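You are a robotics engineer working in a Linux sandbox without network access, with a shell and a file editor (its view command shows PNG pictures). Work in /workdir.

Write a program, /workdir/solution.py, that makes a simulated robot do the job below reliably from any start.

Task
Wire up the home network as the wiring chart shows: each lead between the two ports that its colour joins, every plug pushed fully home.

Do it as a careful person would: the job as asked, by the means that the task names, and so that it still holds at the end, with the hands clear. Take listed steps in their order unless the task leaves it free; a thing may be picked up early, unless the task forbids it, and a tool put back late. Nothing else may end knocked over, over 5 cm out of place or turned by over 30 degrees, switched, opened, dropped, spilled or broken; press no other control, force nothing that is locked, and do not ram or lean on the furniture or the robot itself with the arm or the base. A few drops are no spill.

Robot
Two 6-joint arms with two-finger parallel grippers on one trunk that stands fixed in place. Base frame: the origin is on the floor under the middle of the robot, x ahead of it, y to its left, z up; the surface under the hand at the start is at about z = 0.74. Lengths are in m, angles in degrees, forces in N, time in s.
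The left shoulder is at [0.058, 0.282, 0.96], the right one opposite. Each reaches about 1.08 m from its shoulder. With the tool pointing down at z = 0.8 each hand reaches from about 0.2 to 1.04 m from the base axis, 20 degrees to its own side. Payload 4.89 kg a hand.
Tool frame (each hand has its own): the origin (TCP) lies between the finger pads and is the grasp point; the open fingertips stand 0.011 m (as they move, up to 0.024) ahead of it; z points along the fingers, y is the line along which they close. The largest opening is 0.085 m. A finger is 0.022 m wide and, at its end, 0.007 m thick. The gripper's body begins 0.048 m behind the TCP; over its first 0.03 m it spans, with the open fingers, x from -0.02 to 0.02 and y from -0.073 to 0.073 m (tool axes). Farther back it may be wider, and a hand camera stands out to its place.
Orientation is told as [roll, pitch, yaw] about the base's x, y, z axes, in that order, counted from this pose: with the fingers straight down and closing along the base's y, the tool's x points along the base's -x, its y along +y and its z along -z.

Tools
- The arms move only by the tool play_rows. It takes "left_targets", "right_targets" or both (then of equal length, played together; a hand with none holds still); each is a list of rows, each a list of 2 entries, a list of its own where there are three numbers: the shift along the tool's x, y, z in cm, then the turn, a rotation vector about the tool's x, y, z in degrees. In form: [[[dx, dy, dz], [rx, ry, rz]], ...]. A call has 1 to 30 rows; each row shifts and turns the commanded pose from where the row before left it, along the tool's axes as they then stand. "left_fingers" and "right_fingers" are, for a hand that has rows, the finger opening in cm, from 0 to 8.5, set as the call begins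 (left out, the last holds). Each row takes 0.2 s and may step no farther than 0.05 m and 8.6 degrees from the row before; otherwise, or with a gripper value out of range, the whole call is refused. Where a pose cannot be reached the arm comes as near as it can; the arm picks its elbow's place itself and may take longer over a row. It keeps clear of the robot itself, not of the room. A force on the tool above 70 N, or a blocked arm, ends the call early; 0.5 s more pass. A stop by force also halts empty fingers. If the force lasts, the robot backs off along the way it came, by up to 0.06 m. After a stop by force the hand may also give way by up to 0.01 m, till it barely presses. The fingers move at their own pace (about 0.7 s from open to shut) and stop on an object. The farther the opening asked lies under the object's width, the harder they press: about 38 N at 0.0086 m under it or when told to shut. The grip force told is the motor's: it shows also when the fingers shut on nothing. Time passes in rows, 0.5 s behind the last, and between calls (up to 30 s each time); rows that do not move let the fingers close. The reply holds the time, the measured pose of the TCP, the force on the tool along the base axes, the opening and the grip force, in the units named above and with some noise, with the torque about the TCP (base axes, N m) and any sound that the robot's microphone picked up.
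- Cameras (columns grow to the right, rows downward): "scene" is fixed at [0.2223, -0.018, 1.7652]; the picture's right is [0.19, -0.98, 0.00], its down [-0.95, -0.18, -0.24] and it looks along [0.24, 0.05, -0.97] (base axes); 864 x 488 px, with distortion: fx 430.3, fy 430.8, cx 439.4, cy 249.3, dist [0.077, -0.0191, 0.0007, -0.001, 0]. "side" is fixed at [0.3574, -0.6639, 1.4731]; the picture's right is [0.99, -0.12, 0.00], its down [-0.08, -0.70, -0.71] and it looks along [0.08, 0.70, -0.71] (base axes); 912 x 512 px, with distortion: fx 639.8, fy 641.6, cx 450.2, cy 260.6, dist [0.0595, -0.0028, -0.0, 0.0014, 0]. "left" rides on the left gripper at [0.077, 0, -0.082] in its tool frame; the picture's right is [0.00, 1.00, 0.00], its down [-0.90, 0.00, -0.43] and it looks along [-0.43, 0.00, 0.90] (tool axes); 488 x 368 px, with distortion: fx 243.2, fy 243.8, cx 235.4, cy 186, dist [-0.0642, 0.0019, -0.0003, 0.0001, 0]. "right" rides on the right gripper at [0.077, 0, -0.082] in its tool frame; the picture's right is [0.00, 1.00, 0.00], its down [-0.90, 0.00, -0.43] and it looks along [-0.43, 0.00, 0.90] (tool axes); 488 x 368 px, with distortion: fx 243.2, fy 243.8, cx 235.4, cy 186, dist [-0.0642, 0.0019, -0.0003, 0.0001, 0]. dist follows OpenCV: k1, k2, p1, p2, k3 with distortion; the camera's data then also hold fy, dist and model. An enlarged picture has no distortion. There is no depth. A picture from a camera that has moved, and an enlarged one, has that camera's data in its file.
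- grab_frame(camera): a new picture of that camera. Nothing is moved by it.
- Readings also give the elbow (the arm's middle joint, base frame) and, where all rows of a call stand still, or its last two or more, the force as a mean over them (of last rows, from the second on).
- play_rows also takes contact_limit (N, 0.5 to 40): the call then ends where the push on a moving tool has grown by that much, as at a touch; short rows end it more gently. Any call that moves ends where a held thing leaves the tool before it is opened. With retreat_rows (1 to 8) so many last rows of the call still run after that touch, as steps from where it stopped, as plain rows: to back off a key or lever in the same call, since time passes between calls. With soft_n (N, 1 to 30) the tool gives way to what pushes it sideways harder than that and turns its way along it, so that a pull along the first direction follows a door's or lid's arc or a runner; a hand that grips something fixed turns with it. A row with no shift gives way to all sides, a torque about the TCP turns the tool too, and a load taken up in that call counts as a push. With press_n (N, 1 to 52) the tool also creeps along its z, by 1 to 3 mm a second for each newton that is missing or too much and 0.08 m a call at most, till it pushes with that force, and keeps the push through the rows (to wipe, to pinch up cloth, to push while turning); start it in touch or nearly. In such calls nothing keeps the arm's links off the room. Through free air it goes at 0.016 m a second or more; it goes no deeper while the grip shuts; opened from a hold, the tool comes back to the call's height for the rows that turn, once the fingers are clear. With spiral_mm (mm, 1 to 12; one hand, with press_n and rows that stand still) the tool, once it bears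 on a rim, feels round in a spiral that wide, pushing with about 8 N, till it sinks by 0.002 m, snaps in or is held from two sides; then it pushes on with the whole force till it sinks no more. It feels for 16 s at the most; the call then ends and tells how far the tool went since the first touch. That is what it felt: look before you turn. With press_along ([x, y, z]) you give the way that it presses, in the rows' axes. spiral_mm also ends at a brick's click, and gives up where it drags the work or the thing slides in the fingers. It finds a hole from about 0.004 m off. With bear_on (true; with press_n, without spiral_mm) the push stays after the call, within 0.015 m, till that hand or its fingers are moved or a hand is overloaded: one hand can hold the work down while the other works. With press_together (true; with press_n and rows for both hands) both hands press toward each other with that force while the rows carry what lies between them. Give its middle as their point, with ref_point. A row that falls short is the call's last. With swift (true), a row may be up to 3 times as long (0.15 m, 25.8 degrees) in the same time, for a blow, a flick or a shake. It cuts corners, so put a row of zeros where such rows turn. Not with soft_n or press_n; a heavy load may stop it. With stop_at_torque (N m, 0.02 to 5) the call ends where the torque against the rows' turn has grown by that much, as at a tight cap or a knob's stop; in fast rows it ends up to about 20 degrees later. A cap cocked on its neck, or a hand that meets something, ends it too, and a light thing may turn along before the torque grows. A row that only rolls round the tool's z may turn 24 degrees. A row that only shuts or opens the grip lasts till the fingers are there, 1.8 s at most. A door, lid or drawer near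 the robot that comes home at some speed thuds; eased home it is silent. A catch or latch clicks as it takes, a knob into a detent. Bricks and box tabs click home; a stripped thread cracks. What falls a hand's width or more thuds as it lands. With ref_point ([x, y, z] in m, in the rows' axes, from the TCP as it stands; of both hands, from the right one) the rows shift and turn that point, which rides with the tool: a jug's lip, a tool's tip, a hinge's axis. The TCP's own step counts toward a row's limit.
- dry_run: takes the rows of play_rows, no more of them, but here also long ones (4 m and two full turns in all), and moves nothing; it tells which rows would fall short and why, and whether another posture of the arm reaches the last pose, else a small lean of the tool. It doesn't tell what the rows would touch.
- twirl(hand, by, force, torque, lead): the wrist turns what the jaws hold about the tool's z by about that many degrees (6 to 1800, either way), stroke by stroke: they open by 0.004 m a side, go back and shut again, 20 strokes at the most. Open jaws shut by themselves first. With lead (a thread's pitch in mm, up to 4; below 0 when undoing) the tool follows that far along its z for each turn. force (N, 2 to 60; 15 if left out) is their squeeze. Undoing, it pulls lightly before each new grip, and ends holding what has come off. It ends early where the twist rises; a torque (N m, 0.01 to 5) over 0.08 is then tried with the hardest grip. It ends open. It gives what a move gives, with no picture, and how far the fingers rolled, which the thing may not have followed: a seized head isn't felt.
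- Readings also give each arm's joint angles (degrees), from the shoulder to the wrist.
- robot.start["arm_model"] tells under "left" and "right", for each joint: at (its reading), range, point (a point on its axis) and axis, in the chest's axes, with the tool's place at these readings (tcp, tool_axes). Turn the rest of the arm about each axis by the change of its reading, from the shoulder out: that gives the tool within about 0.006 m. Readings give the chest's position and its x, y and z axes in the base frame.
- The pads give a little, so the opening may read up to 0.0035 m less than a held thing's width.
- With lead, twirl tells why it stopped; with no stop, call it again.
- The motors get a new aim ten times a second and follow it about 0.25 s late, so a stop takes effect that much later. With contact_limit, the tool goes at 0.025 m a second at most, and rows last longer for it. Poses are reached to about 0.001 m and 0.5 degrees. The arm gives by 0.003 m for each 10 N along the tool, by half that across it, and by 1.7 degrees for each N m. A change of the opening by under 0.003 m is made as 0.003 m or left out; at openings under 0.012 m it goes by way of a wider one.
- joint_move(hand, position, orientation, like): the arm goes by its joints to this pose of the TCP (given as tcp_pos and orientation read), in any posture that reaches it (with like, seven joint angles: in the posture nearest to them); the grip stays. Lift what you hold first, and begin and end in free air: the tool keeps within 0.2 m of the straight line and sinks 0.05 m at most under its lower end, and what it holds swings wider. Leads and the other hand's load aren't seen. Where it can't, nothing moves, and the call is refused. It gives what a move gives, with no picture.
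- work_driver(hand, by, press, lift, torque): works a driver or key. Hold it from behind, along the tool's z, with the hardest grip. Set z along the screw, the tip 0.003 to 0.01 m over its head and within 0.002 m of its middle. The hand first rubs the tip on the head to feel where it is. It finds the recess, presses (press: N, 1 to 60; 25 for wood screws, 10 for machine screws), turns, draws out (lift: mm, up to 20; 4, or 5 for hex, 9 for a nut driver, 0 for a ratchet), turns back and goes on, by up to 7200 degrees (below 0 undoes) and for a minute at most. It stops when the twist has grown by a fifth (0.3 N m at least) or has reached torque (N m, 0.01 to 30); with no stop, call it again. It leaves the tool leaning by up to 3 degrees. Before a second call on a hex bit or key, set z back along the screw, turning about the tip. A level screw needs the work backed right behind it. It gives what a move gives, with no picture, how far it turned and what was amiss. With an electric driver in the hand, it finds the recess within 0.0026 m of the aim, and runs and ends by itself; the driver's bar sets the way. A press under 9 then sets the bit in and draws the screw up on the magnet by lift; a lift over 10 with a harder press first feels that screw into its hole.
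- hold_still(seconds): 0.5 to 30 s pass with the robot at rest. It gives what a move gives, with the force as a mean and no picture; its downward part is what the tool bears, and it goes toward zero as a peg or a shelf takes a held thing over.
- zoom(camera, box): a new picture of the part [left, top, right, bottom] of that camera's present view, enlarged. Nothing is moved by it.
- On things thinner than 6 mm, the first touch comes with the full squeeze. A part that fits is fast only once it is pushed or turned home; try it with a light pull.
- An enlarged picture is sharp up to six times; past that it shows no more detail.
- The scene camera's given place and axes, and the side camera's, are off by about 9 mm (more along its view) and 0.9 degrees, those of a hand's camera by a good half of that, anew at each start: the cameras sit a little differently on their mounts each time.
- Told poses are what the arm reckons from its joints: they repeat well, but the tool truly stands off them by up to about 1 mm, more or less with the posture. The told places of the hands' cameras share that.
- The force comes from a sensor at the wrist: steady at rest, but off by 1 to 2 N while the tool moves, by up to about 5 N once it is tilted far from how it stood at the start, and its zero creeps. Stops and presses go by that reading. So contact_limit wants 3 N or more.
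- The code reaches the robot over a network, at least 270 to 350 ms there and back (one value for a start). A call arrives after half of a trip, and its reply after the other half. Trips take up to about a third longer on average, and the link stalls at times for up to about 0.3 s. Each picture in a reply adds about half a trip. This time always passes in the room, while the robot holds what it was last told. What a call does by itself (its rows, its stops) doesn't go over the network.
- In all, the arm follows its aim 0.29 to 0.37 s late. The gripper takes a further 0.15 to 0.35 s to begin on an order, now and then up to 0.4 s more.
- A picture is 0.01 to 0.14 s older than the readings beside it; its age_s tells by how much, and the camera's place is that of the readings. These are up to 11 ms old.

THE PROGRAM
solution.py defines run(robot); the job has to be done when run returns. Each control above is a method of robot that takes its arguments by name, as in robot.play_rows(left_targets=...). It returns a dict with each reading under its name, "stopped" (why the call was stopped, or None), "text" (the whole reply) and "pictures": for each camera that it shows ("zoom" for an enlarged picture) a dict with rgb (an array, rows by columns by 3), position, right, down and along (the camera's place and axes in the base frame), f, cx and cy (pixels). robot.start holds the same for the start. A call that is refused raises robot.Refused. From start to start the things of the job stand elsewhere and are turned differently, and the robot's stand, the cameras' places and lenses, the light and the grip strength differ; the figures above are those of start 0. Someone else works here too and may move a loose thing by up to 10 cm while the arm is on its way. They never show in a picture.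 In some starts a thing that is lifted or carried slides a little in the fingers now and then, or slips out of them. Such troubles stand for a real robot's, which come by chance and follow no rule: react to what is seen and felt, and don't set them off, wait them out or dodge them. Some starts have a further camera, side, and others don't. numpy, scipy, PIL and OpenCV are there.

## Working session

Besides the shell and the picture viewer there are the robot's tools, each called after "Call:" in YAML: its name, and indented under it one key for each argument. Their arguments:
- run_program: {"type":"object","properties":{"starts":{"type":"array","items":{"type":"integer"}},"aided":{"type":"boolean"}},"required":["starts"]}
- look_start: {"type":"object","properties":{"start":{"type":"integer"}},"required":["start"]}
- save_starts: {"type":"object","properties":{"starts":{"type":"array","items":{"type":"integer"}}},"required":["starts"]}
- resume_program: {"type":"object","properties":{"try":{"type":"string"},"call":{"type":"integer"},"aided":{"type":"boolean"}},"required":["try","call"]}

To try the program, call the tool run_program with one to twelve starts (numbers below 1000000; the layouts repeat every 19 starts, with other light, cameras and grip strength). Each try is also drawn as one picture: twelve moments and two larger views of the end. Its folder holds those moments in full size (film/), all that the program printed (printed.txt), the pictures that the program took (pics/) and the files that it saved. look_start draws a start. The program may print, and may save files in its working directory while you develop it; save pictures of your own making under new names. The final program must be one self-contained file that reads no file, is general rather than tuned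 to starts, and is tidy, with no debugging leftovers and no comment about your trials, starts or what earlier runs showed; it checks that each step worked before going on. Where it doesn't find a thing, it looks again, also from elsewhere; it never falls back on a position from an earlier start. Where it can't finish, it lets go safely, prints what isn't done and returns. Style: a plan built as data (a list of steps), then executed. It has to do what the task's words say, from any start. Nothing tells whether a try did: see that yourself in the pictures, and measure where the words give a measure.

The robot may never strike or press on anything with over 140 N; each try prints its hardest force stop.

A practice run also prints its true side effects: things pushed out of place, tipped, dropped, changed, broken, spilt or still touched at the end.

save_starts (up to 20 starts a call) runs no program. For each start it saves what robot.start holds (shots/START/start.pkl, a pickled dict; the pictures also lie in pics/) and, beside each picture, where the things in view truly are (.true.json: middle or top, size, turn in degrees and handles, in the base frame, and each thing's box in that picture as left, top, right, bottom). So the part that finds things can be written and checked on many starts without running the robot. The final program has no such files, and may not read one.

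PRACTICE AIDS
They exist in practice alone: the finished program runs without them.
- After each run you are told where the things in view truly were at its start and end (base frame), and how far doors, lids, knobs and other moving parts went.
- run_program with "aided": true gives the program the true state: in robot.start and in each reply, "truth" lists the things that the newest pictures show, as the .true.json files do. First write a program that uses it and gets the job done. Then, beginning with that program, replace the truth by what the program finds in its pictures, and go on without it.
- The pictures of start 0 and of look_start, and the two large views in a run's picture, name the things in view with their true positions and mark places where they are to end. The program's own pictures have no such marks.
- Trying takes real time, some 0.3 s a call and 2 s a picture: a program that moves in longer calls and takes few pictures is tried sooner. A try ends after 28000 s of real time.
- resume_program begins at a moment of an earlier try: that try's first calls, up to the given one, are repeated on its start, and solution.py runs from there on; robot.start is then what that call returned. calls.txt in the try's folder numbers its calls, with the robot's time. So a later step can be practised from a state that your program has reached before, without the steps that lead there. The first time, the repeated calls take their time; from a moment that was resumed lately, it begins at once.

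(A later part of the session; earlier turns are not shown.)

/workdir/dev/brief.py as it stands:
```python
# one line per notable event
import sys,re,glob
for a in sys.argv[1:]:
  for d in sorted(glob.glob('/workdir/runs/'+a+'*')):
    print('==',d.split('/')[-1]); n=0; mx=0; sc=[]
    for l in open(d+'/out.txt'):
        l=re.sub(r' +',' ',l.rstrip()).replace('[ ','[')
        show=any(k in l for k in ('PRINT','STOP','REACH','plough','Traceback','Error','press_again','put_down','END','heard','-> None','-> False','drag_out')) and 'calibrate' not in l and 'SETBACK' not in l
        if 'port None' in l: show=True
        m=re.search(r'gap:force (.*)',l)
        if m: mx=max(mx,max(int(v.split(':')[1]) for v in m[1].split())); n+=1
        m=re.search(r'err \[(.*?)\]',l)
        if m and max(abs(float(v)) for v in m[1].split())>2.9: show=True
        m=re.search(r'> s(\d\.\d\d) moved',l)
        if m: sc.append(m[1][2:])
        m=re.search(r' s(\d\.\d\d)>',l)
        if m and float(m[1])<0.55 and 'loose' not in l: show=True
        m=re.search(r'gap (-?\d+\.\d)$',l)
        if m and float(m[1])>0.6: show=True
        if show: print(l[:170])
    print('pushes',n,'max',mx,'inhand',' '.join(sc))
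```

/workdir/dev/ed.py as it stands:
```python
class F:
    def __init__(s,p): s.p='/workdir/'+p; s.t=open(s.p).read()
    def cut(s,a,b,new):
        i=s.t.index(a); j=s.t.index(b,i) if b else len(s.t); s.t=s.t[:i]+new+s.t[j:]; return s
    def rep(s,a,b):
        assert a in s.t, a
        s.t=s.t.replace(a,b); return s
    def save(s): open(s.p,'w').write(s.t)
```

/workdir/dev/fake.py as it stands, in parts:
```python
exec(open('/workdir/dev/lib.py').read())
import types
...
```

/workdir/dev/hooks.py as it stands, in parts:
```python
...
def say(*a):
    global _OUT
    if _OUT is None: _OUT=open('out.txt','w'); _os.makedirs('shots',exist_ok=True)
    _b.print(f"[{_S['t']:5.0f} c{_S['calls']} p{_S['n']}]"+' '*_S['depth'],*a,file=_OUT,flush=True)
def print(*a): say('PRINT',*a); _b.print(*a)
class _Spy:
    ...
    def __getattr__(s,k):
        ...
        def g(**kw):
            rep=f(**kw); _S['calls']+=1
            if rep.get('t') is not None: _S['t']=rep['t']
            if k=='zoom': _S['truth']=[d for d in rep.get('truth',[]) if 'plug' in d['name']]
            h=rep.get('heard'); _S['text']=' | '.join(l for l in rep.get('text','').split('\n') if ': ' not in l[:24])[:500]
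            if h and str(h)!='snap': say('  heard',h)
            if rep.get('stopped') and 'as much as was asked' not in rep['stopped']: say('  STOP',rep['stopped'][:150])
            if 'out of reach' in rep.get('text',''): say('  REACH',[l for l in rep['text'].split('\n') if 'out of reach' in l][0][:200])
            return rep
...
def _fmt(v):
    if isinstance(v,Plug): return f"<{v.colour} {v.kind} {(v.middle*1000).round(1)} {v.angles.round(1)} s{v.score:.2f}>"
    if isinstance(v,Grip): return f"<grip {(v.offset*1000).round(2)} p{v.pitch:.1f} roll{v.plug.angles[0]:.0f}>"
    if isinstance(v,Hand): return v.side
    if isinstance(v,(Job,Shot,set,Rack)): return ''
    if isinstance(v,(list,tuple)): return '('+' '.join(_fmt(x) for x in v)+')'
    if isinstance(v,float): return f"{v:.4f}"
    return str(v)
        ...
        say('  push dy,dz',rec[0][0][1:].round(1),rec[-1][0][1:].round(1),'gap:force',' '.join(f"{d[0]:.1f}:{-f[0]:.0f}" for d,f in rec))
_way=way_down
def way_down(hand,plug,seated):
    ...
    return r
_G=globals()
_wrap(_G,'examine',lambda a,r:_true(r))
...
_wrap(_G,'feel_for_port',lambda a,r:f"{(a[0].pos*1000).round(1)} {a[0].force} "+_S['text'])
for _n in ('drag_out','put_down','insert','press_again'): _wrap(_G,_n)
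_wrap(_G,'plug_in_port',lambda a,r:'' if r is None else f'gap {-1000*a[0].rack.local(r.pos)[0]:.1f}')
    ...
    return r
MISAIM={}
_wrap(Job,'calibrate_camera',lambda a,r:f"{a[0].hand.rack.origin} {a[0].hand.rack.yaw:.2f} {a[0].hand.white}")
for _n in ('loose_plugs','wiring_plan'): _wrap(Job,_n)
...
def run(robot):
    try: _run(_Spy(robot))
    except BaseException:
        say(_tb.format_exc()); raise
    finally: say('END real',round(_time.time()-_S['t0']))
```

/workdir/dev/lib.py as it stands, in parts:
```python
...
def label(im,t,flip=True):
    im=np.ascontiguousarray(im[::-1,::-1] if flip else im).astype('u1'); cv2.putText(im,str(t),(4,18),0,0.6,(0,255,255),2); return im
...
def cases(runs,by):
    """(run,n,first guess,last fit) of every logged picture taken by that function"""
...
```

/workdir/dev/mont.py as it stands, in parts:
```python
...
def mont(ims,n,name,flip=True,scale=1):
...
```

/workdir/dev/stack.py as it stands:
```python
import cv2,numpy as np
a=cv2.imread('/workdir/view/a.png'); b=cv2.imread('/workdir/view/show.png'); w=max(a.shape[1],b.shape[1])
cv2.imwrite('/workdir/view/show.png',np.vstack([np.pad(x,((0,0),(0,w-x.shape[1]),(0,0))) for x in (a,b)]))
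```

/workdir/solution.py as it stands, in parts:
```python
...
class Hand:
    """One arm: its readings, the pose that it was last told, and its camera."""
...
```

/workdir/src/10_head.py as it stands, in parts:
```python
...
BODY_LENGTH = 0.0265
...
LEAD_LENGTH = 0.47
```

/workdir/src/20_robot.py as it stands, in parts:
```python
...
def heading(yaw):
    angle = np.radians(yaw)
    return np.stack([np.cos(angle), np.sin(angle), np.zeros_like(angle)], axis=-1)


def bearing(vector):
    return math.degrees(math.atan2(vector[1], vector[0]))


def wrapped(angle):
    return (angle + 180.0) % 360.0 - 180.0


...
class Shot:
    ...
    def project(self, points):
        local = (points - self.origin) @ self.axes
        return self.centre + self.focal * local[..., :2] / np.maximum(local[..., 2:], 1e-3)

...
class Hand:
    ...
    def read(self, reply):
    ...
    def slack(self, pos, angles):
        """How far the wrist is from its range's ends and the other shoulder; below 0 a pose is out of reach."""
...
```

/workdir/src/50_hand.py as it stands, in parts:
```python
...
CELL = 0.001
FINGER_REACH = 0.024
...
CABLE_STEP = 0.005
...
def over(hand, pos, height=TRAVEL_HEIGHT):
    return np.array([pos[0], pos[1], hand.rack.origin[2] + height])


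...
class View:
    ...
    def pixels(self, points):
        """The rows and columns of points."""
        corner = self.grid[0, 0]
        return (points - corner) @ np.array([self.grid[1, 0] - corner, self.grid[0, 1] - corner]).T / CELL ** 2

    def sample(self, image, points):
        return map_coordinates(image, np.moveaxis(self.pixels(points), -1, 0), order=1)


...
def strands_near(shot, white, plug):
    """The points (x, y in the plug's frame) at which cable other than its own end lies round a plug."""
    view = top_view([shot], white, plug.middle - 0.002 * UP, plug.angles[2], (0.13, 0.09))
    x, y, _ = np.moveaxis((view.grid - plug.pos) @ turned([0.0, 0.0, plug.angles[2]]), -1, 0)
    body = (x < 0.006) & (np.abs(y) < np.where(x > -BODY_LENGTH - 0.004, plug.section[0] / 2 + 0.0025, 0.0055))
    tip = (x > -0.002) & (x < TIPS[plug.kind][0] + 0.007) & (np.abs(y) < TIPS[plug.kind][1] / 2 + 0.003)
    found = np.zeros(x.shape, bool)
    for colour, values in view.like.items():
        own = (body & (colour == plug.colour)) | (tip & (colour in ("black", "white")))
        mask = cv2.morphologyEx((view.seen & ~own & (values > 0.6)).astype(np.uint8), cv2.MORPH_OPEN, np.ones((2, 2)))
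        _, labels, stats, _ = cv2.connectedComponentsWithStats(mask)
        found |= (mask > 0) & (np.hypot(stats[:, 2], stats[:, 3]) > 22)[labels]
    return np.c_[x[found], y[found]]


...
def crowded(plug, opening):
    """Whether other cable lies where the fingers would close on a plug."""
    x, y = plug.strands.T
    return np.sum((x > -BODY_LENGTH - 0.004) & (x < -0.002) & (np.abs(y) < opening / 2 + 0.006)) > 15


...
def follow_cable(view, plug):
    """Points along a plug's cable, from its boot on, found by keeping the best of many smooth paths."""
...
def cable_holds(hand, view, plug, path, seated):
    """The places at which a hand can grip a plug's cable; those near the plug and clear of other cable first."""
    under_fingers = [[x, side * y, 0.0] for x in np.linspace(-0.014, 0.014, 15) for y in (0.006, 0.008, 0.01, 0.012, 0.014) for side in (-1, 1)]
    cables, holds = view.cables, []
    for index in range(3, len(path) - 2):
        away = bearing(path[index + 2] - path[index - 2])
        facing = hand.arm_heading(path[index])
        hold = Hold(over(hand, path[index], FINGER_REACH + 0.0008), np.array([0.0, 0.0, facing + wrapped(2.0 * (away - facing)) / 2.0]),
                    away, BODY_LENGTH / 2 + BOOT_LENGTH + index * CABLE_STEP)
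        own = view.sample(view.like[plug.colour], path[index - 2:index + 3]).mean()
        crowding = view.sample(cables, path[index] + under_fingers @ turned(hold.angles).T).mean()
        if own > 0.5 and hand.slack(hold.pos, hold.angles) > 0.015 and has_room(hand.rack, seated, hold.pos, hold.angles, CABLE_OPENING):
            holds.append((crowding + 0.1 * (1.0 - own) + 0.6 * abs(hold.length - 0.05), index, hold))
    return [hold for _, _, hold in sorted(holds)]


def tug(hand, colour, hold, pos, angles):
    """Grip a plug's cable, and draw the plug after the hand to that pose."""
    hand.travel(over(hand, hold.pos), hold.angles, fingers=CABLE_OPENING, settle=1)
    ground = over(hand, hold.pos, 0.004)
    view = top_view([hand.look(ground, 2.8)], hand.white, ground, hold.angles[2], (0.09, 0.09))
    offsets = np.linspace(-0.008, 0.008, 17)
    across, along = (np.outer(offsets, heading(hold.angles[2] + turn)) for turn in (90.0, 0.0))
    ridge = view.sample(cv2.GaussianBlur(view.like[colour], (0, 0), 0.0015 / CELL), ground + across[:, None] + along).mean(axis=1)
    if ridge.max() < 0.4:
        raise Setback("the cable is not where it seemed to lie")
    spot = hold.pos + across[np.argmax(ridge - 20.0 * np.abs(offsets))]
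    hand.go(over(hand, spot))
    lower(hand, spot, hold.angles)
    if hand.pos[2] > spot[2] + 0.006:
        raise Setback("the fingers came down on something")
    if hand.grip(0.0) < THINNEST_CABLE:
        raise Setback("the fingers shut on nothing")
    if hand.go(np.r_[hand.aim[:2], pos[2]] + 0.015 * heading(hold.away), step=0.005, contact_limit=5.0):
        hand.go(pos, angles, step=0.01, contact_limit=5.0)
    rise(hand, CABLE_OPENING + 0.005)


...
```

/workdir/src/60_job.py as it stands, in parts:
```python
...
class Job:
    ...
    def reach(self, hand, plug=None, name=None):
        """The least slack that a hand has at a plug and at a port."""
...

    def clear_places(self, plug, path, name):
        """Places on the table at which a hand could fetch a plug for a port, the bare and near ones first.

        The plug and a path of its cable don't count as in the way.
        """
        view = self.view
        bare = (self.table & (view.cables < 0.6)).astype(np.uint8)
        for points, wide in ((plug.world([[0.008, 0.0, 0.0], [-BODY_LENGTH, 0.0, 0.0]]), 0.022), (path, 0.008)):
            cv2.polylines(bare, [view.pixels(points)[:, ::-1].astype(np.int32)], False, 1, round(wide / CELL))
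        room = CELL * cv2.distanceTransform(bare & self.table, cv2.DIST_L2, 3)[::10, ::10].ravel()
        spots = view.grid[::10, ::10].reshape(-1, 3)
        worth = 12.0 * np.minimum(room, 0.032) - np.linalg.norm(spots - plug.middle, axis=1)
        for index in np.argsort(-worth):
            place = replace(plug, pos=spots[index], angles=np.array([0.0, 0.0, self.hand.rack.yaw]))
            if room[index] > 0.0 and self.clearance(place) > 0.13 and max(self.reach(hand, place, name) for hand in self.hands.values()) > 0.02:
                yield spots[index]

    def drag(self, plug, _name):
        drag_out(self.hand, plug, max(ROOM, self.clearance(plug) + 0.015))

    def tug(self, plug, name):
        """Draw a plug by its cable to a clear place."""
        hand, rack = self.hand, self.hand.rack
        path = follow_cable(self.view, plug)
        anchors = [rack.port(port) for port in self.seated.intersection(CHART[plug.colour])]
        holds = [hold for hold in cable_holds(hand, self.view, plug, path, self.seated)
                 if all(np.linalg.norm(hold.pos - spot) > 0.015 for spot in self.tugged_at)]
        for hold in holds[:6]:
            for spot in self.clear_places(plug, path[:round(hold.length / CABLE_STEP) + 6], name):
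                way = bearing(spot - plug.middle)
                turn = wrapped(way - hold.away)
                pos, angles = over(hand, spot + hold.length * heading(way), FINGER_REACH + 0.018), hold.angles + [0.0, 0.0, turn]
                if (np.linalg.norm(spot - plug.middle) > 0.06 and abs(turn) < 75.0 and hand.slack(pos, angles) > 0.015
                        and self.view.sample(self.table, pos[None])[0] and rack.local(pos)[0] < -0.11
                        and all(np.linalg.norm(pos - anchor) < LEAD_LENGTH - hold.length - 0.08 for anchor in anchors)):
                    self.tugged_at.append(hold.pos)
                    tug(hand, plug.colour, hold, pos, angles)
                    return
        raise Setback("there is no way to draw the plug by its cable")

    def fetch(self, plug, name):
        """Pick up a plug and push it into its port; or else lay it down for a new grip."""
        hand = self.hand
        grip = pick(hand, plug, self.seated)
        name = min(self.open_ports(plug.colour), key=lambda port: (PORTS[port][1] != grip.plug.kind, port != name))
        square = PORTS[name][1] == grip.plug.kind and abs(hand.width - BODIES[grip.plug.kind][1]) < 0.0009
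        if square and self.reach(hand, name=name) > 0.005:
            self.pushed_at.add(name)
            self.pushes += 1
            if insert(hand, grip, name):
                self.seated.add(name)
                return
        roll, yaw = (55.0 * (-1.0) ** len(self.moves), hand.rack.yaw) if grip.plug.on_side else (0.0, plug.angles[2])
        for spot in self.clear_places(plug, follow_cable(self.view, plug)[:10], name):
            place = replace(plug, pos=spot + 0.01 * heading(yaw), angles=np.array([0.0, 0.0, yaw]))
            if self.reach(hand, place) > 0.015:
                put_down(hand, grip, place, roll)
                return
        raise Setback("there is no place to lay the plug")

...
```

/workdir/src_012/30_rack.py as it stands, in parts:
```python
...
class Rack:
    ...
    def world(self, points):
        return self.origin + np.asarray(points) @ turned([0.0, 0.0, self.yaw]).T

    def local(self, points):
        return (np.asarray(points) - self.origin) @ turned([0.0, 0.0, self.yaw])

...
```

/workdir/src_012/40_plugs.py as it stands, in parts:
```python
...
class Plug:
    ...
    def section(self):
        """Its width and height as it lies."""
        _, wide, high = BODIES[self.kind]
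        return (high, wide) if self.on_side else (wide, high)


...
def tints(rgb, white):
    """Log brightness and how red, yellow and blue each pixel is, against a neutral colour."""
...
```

View /workdir/view/show.png

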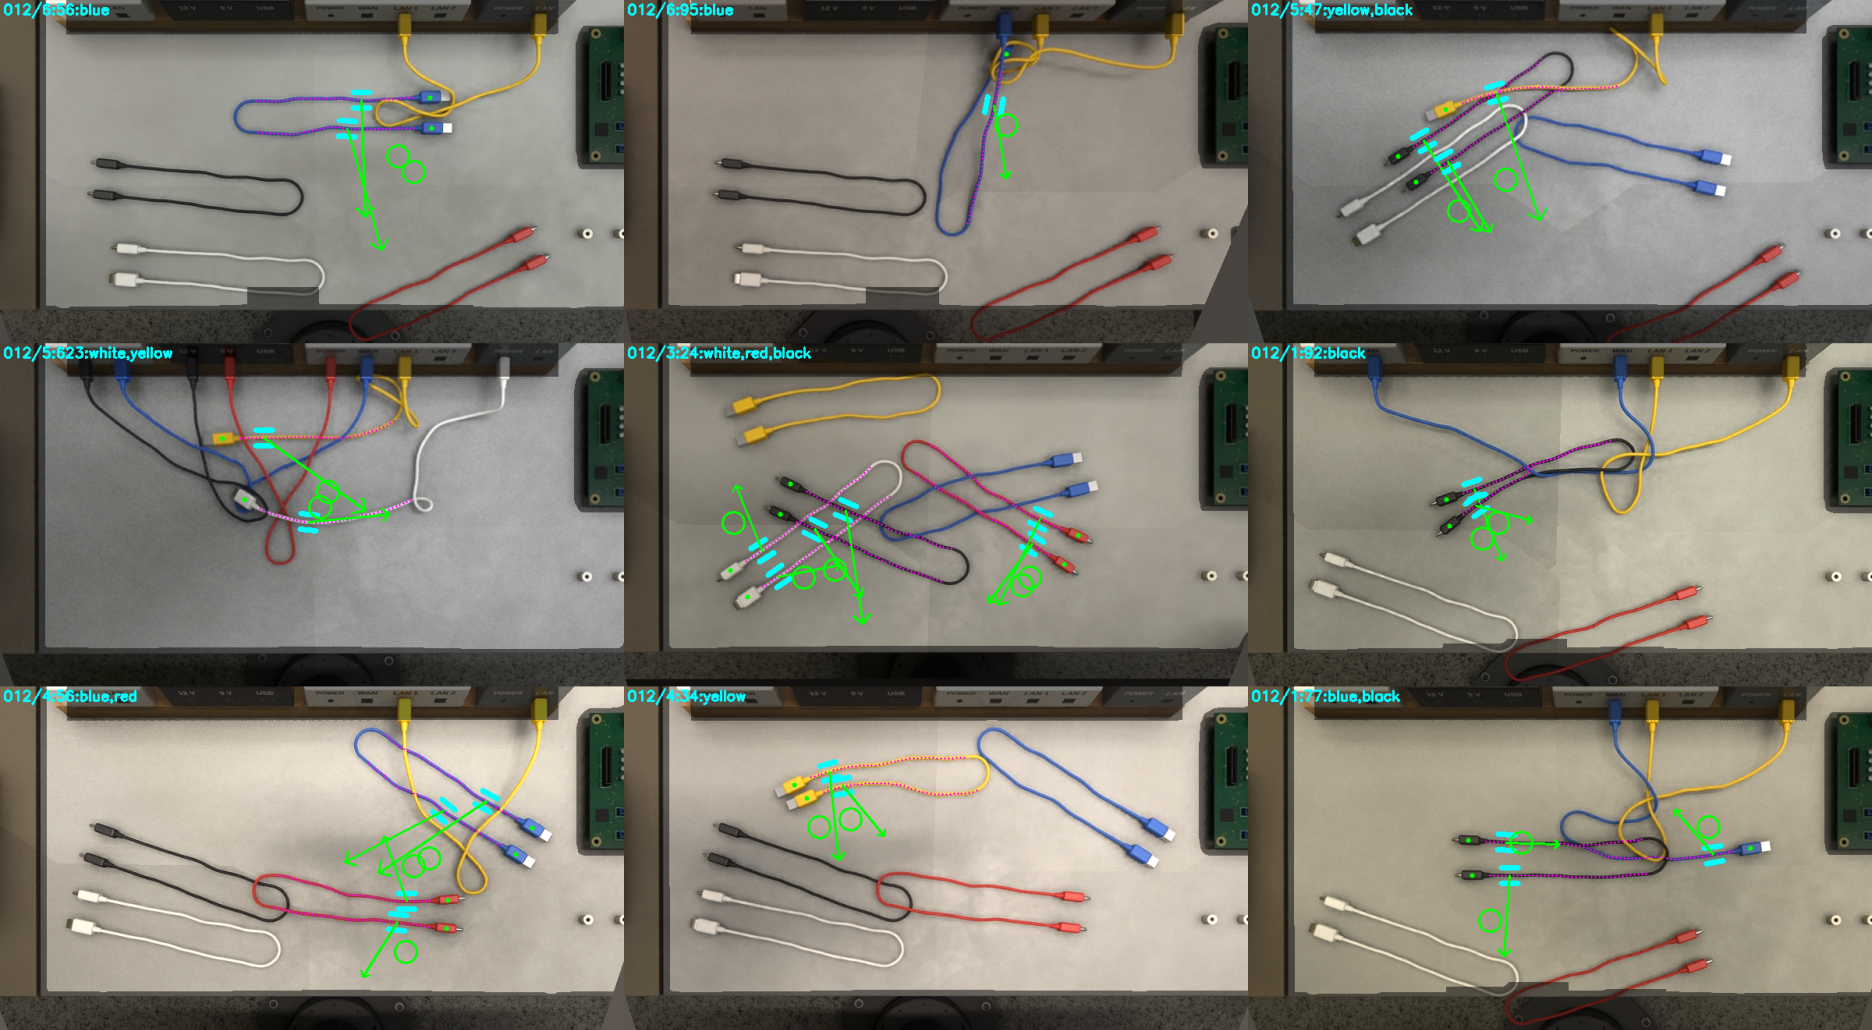

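```bash
cd /workdir; python - <<'E'
exec(open('dev/ed.py').read())
f=F('src/60_job.py')
f.cut('    def clear_places(','    def drag(','''    def clear_places(self, plug, path, name, near):
        """Places before the devices at which a hand could fetch a plug for a port: bare ones near a point first.

        The plug and a path of its cable don't count as in the way.
        """
        view, rack = self.view, self.hand.rack
        bare = (view.cables < 0.6).astype(np.uint8)
        for points, wide in ((plug.world([[0.008, 0.0, 0.0], [-BODY_LENGTH, 0.0, 0.0]]), 0.022), (path, 0.008)):
            cv2.polylines(bare, [view.pixels(points)[:, ::-1].astype(np.int32)], False, 1, round(wide / CELL))
        room = CELL * cv2.distanceTransform(bare & self.table, cv2.DIST_L2, 3)[::10, ::10].ravel()
        spots = view.grid[::10, ::10].reshape(-1, 3)
        order = np.argsort(np.linalg.norm(spots - near, axis=1) - 12.0 * np.minimum(room, 0.032))
        for spot in spots[order][room[order] > 0.0]:
            place = replace(plug, pos=spot, angles=np.array([0.0, 0.0, rack.yaw]))
            if self.is_open(spot) and max(self.reach(hand, place, name) for hand in self.hands.values()) > 0.02:
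                yield spot

    def is_open(self, point):
        """Whether a point is over the table before the devices, and far enough from them for the gripper."""
        x, y, _ = self.hand.rack.local(point)
        return x < -0.115 and abs(y) < 0.29 and self.view.sample(self.table, point[None])[0]

''')
f.cut('''            for spot in self.clear_places(plug, path[:round''','''                    self.tugged_at.append''','''            near = hold.pos + max(0.0, 0.09 - hold.length) * heading(hold.away)
            for spot in self.clear_places(plug, path[:round(hold.length / CABLE_STEP) + 12], name, near):
                way = bearing(spot - plug.middle)
                turn = wrapped(way - hold.away)
                pos, angles = over(hand, spot + hold.length * heading(way), FINGER_REACH + 0.018), hold.angles + [0.0, 0.0, turn]
                if (np.linalg.norm(spot - plug.middle) > 0.06 and abs(turn) < 70.0 and hand.slack(pos, angles) > 0.015 and self.is_open(pos)
                        and all(np.linalg.norm(pos - anchor) < LEAD_LENGTH - hold.length - 0.08 for anchor in anchors)):
''')
f.rep('follow_cable(self.view, plug)[:10], name):','follow_cable(self.view, plug)[:10], name, plug.middle):')
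f.save()
f=F('src/50_hand.py')
f.rep('holds.append((crowding + 0.1','holds.append((2.0 * crowding + 0.1').rep('pos[2]] + 0.015 * heading(hold.away), step=0.005','pos[2]] + 0.025 * heading(hold.away), step=0.005').save()
E
python dev/t_tug.py 012/6:56:blue 012/6:95:blue 012/5:47:yellow,black 012/5:623:white,yellow 012/3:24:white,red 012/4:56:blue >/dev/null; cp view/show.png view/a.png
cat > dev/t_crowd.py <<'E'
exec(open('/workdir/dev/lib.py').read())
ims=[]; last=None; vals=[]
for run,n,d,f in cases(sys.argv[1:],'examine'):
    p=f[-1][1] if f[-1][0].angles[1]==0 and len(f)>1 and abs(f[-1][0].pos[2]-f[-1][1].pos[2])<3e-4 else max((b for a,b in f),key=lambda b:b.score)
    if p.score<0.42 or (last is not None and np.linalg.norm(last-p.pos)<0.01): continue
    last=p.pos; x,y=strands_near(d['shot'],d['white'],p).T; op=p.section[0]+0.01
    c=np.sum((x > -BODY_LENGTH - 0.004) & (x < -0.002) & (np.abs(y) < op / 2 + 0.006)); vals.append(int(c))
    if c>0:
        im=d['shot'].rgb.astype('u1').copy()
        for u,v in d['shot'].project(replace(p,angles=p.angles*[0,0,1]).world(np.c_[x,y,0*x-0.002])): im[int(np.clip(v,0,367)),int(np.clip(u,0,487))]=(255,0,255)
        u,v=d['shot'].project(p.middle).astype(int); u=np.clip(u,110,377); v=np.clip(v,110,257)
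        ims.append((c,label(im[v-110:v+110,u-110:u+110],f'{run}:{n} {c}')))
print(len(vals),sorted(vals)[::-1][:len(ims)+1])
mont([i for c,i in sorted(ims,key=lambda t:t[0])][:24],8,'/workdir/view/show.png',False,1.05)
E
python dev/t_crowd.py 012/1 012/3 012/4 012/6 012/7 011/0 011/11 011/15 010/9 009/2; python dev/stack.py
```

```text
139 [346, 316, 294, 252, 248, 209, 202, 195, 193, 139, 128, 125, 119, 115, 113, 106, 97, 92, 91, 90, 82, 80, 76, 72, 69, 66, 60, 57, 56, 54, 52, 51, 39, 33, 29, 25, 22, 16, 12, 1, 0]
```

View /workdir/view/show.png

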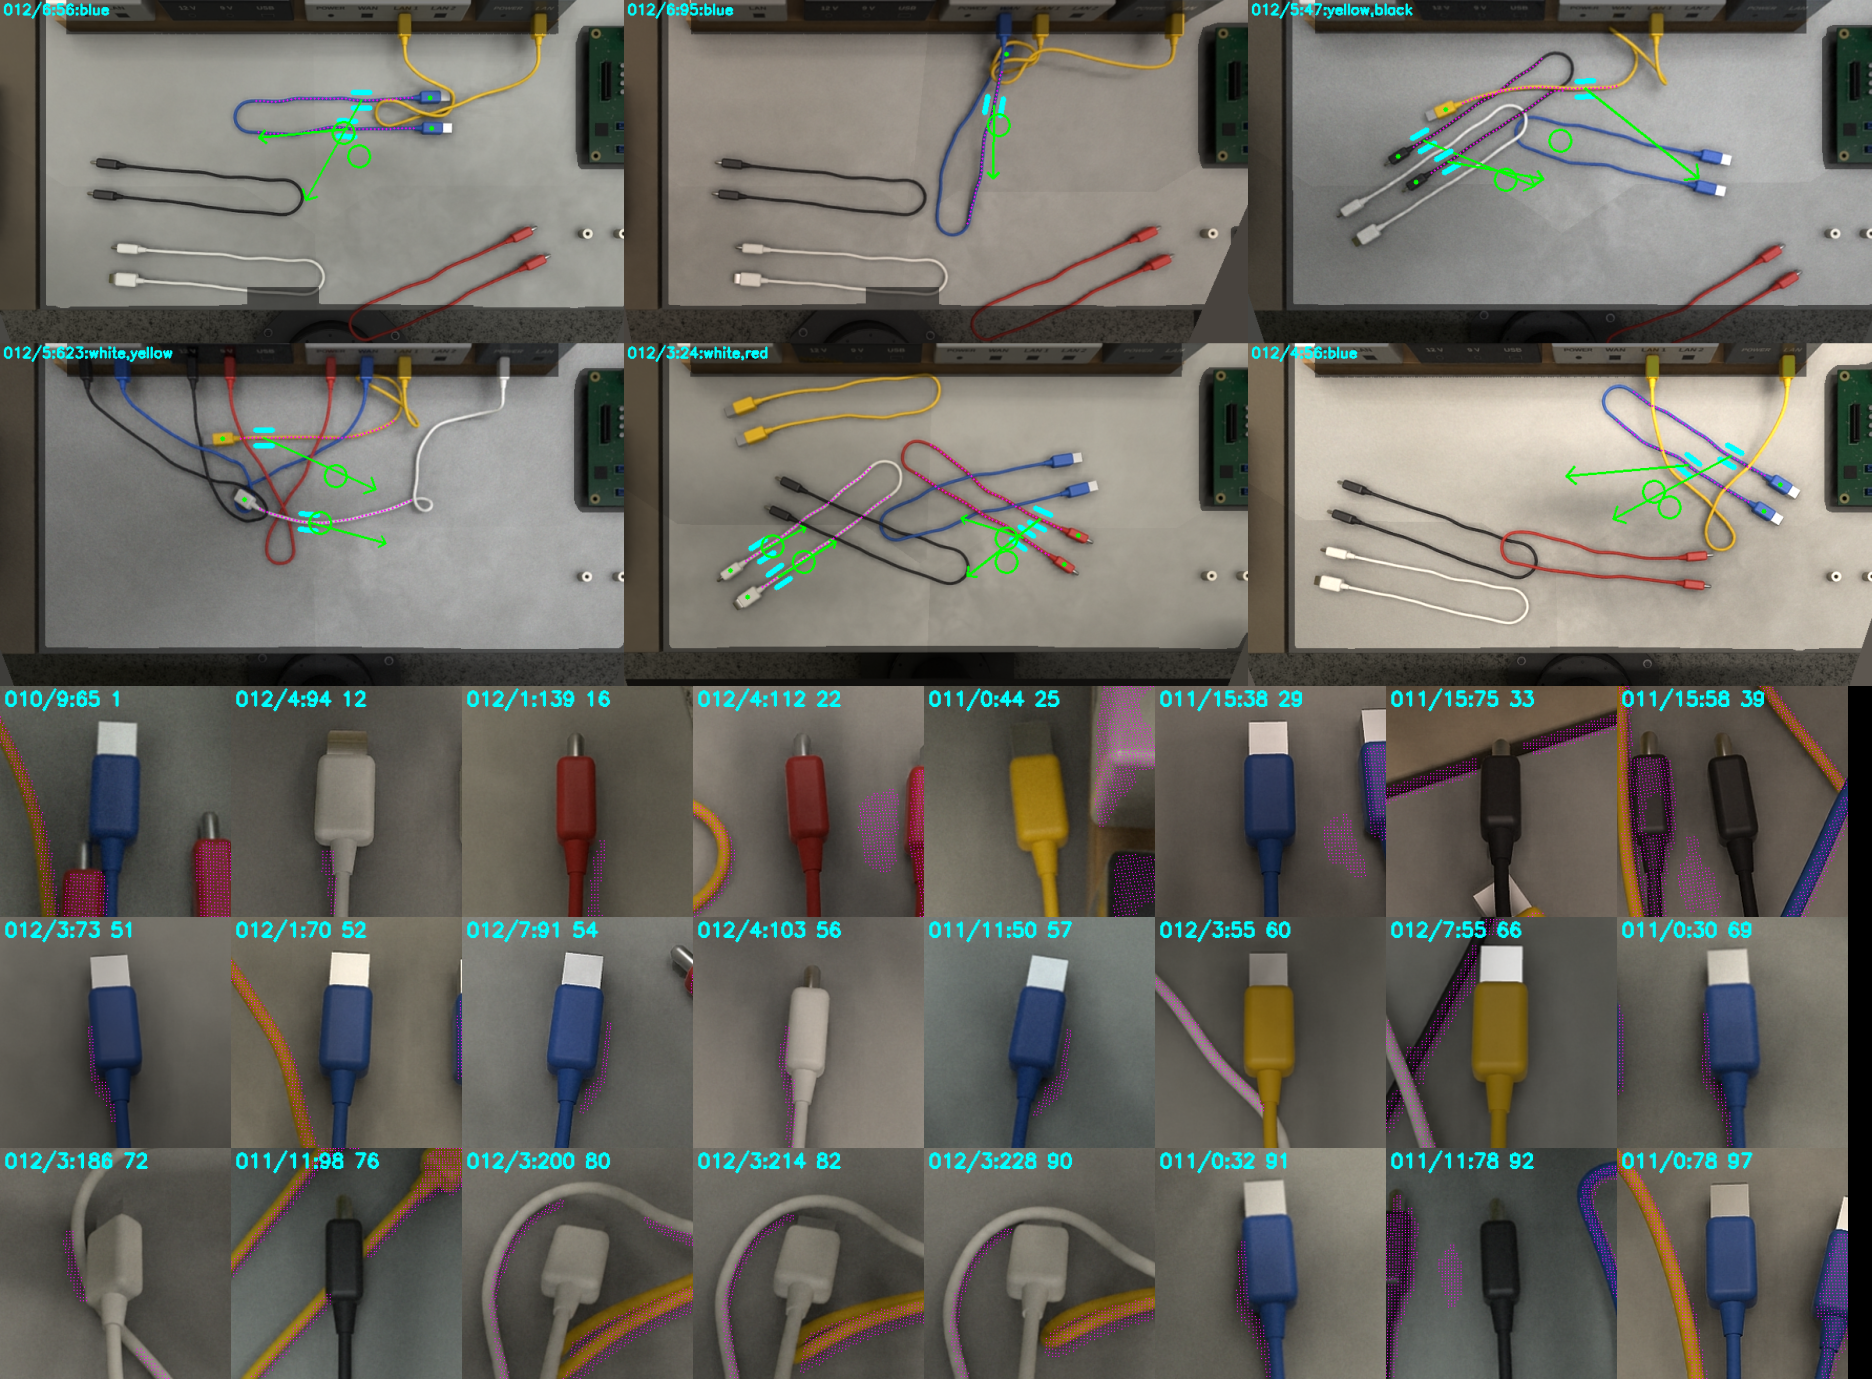

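```bash
cd /workdir; python - <<'E'
exec(open('dev/ed.py').read())
f=F('src/50_hand.py')
f.cut('''    found = np.zeros(x.shape, bool)''','''        _, labels, stats''','''    light = tints(view.rgb, white)[0].astype(np.float32)
    distinct = {"black": light < np.median(light) - 0.6, "white": cv2.morphologyEx(light, cv2.MORPH_TOPHAT, np.ones((7, 7))) > 0.13}
    found = np.zeros(x.shape, bool)
    for colour, values in view.like.items():
        own = (body & (colour == plug.colour)) | (tip & (colour in distinct))
        mask = cv2.morphologyEx((view.seen & ~own & (values > 0.6) & distinct.get(colour, True)).astype(np.uint8), cv2.MORPH_OPEN, np.ones((2, 2)))
''').save()
E
python dev/t_crowd.py 012/1 012/3 012/4 012/6 012/7 011/0 011/11 011/15 010/9 009/2 012/5
```

```text
167 [389, 372, 346, 294, 281, 263, 248, 245, 243, 203, 193, 165, 159, 144, 139, 136, 134, 125, 119, 113, 103, 97, 90, 87, 82, 80, 76, 76, 74, 67, 64, 60, 53, 52, 49, 43, 31, 31, 23, 3, 1, 0]
```

View /workdir/view/show.png

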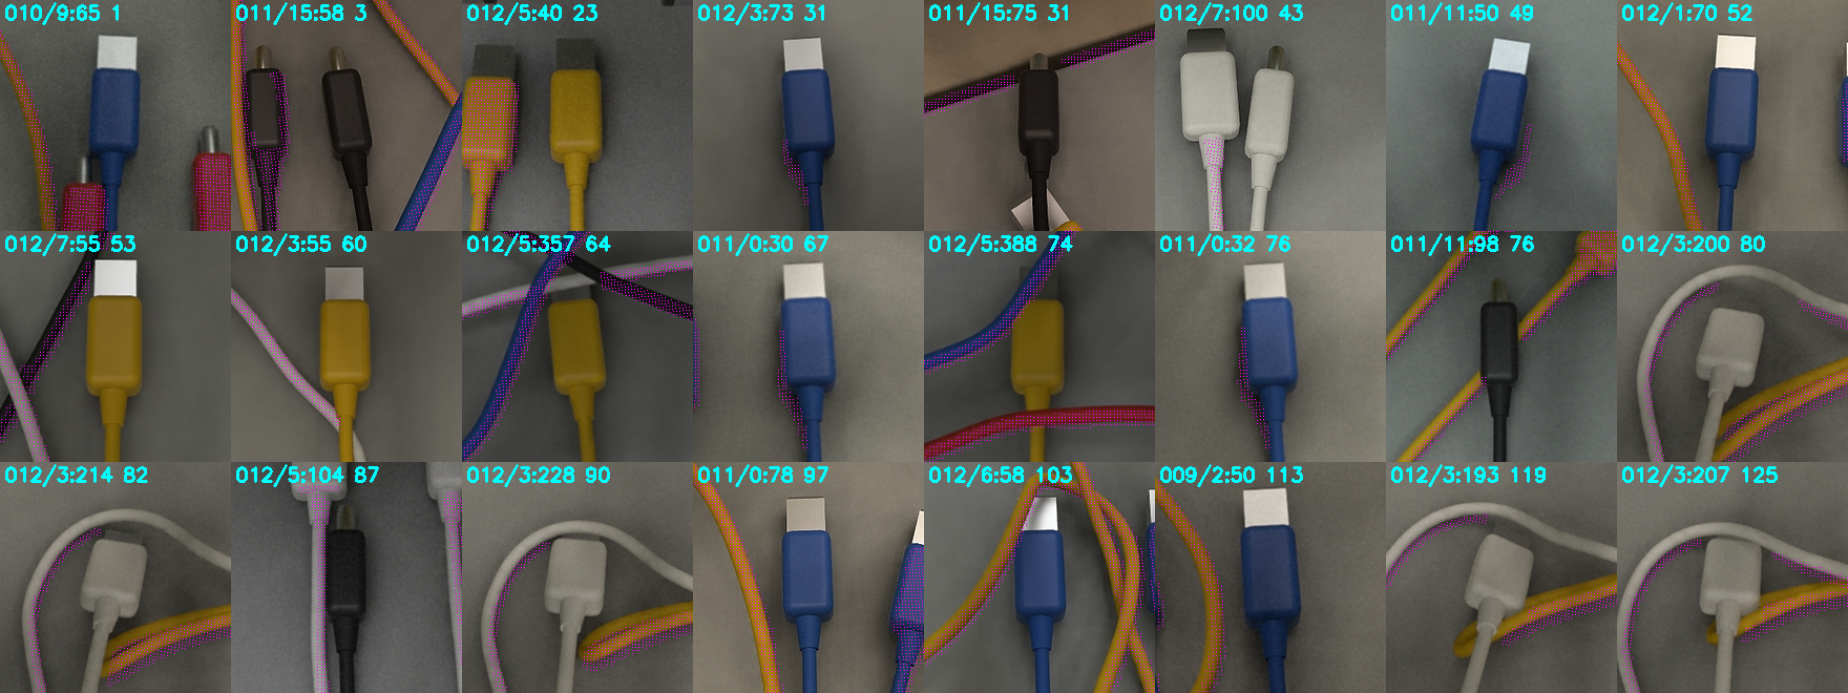

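```bash
cd /workdir; python - <<'E'
exec(open('dev/ed.py').read())
f=F('src/50_hand.py')
f.cut('''    distinct = {"black"''','''        _, labels, stats''','''    masks = {colour: values > 0.95 for colour, values in view.like.items()}
    masks["black"] &= ~body & ~tip & (light < np.median(light) - 0.6)
    masks["white"] = ~tip & (view.like["white"] > 0.15) & (cv2.morphologyEx(light, cv2.MORPH_TOPHAT, np.ones((7, 7))) > 0.14)
    masks[plug.colour] &= ~body
    found = np.zeros(x.shape, bool)
    for mask in masks.values():
        mask = cv2.morphologyEx((view.seen & mask).astype(np.uint8), cv2.MORPH_OPEN, np.ones((2, 2)))
''').rep('> 22)[labels]','> 16)[labels]').save()
E
python dev/t_crowd.py 012/1 012/3 012/4 012/6 012/7 011/0 011/11 011/15 010/9 009/2 012/5
```

```text
167 [335, 302, 293, 286, 274, 241, 213, 200, 193, 191, 161, 159, 157, 154, 132, 129, 121, 115, 112, 101, 99, 93, 91, 87, 85, 76, 72, 67, 64, 61, 53, 50, 45, 42, 31, 26, 21, 15, 3, 0]
```

View /workdir/view/show.png

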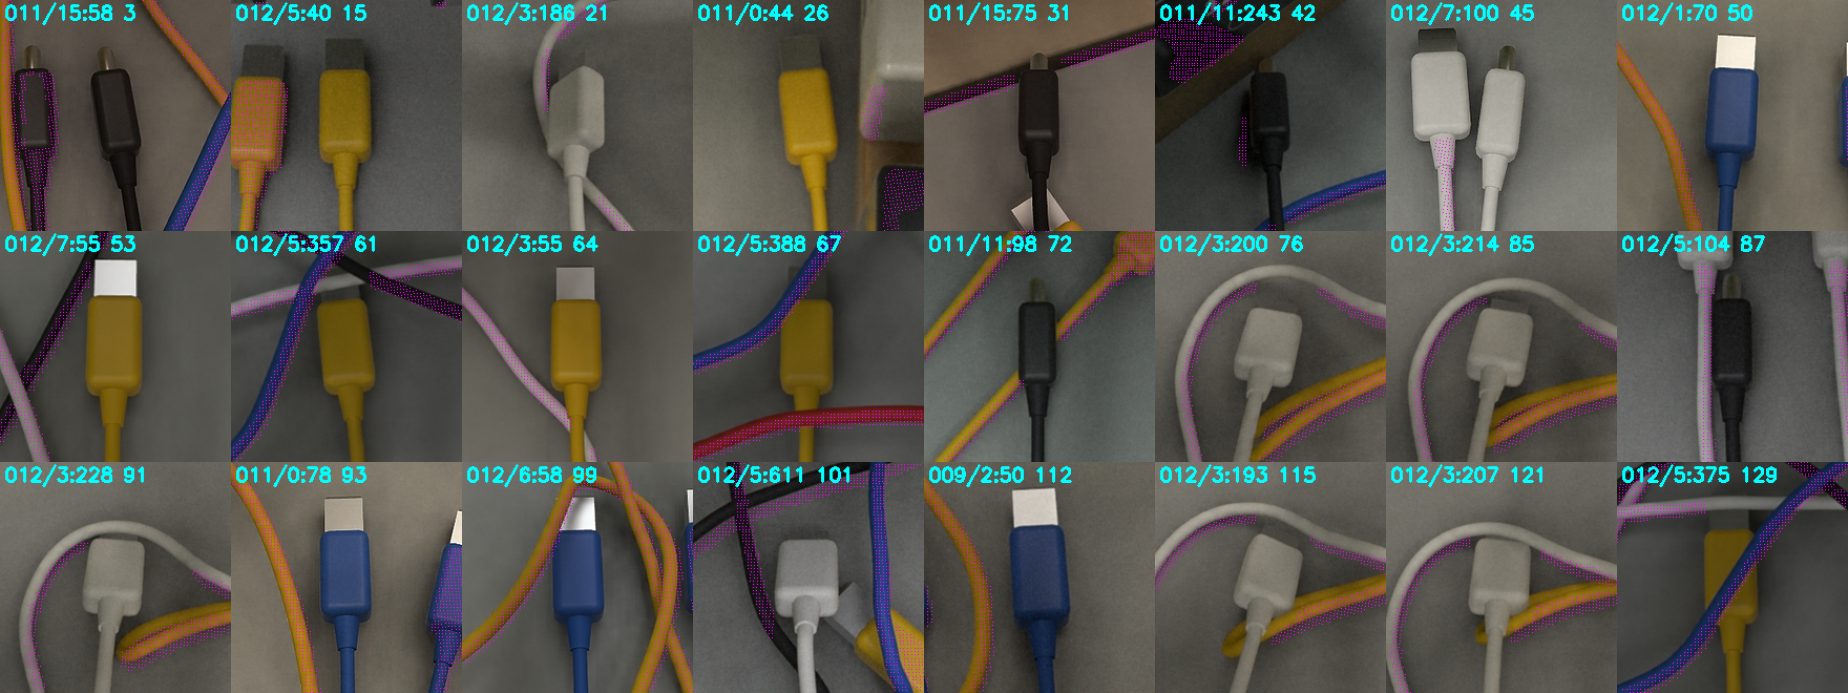

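```bash
cd /workdir; python - <<'E'
exec(open('dev/ed.py').read())
F('src/50_hand.py').rep('opening / 2 + 0.006)) > 15','opening / 2 + 0.006)) > 20').save()
f=F('dev/hooks.py')
f.cut('_way=way_down','_G=globals()','''_crowded=crowded
def crowded(plug,opening):
    r=_crowded(plug,opening)
    if r: say('  crowded')
    return r
_grip=Hand.grip
def _grip2(self,o):
    w=_grip(self,o)
    if _tb.extract_stack(limit=2)[0].name=='tug': say('  cable width',w,'z',round((self.pos[2]-self.rack.origin[2])*1000,1))
    return w
Hand.grip=_grip2
''')
f.rep("for _n in ('drag_out',","for _n in ('tug','drag_out',")
f.rep("    if isinstance(v,Hand): return v.side\n","    if isinstance(v,Hand): return v.side\n    if isinstance(v,Hold): return f'<hold {(v.pos[:2]*1000).round()} away {v.away:.0f} len {v.length:.3f}>'\n    if isinstance(v,np.ndarray): return str(v.round(3))\n")
f.rep("            rep=f(**kw); _S['calls']+=1\n","            if _S['t']>LIMIT: raise SystemError('dev time limit')\n            rep=f(**kw); _S['calls']+=1\n")
f.rep("MISAIM={}\n","MISAIM={}; LIMIT=2300\n")
f.rep("    except BaseException:\n","    except SystemError: print('dev time limit')\n    except BaseException:\n")
f.save()
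F('dev/brief.py').rep("'plough',","' tug ','crowded','cable width','wiring_plan',").rep("        if show: print(l[:170])","""        if 'wiring_plan' in l: l=' '.join(re.findall(r'connect (\\w+)',l)[::2])
        if show: print(l[:170])""").save()
E
dev/build.sh dev/hooks.py; python -m pyflakes solution.py 2>/dev/null | head
```

```text
built 1502
```

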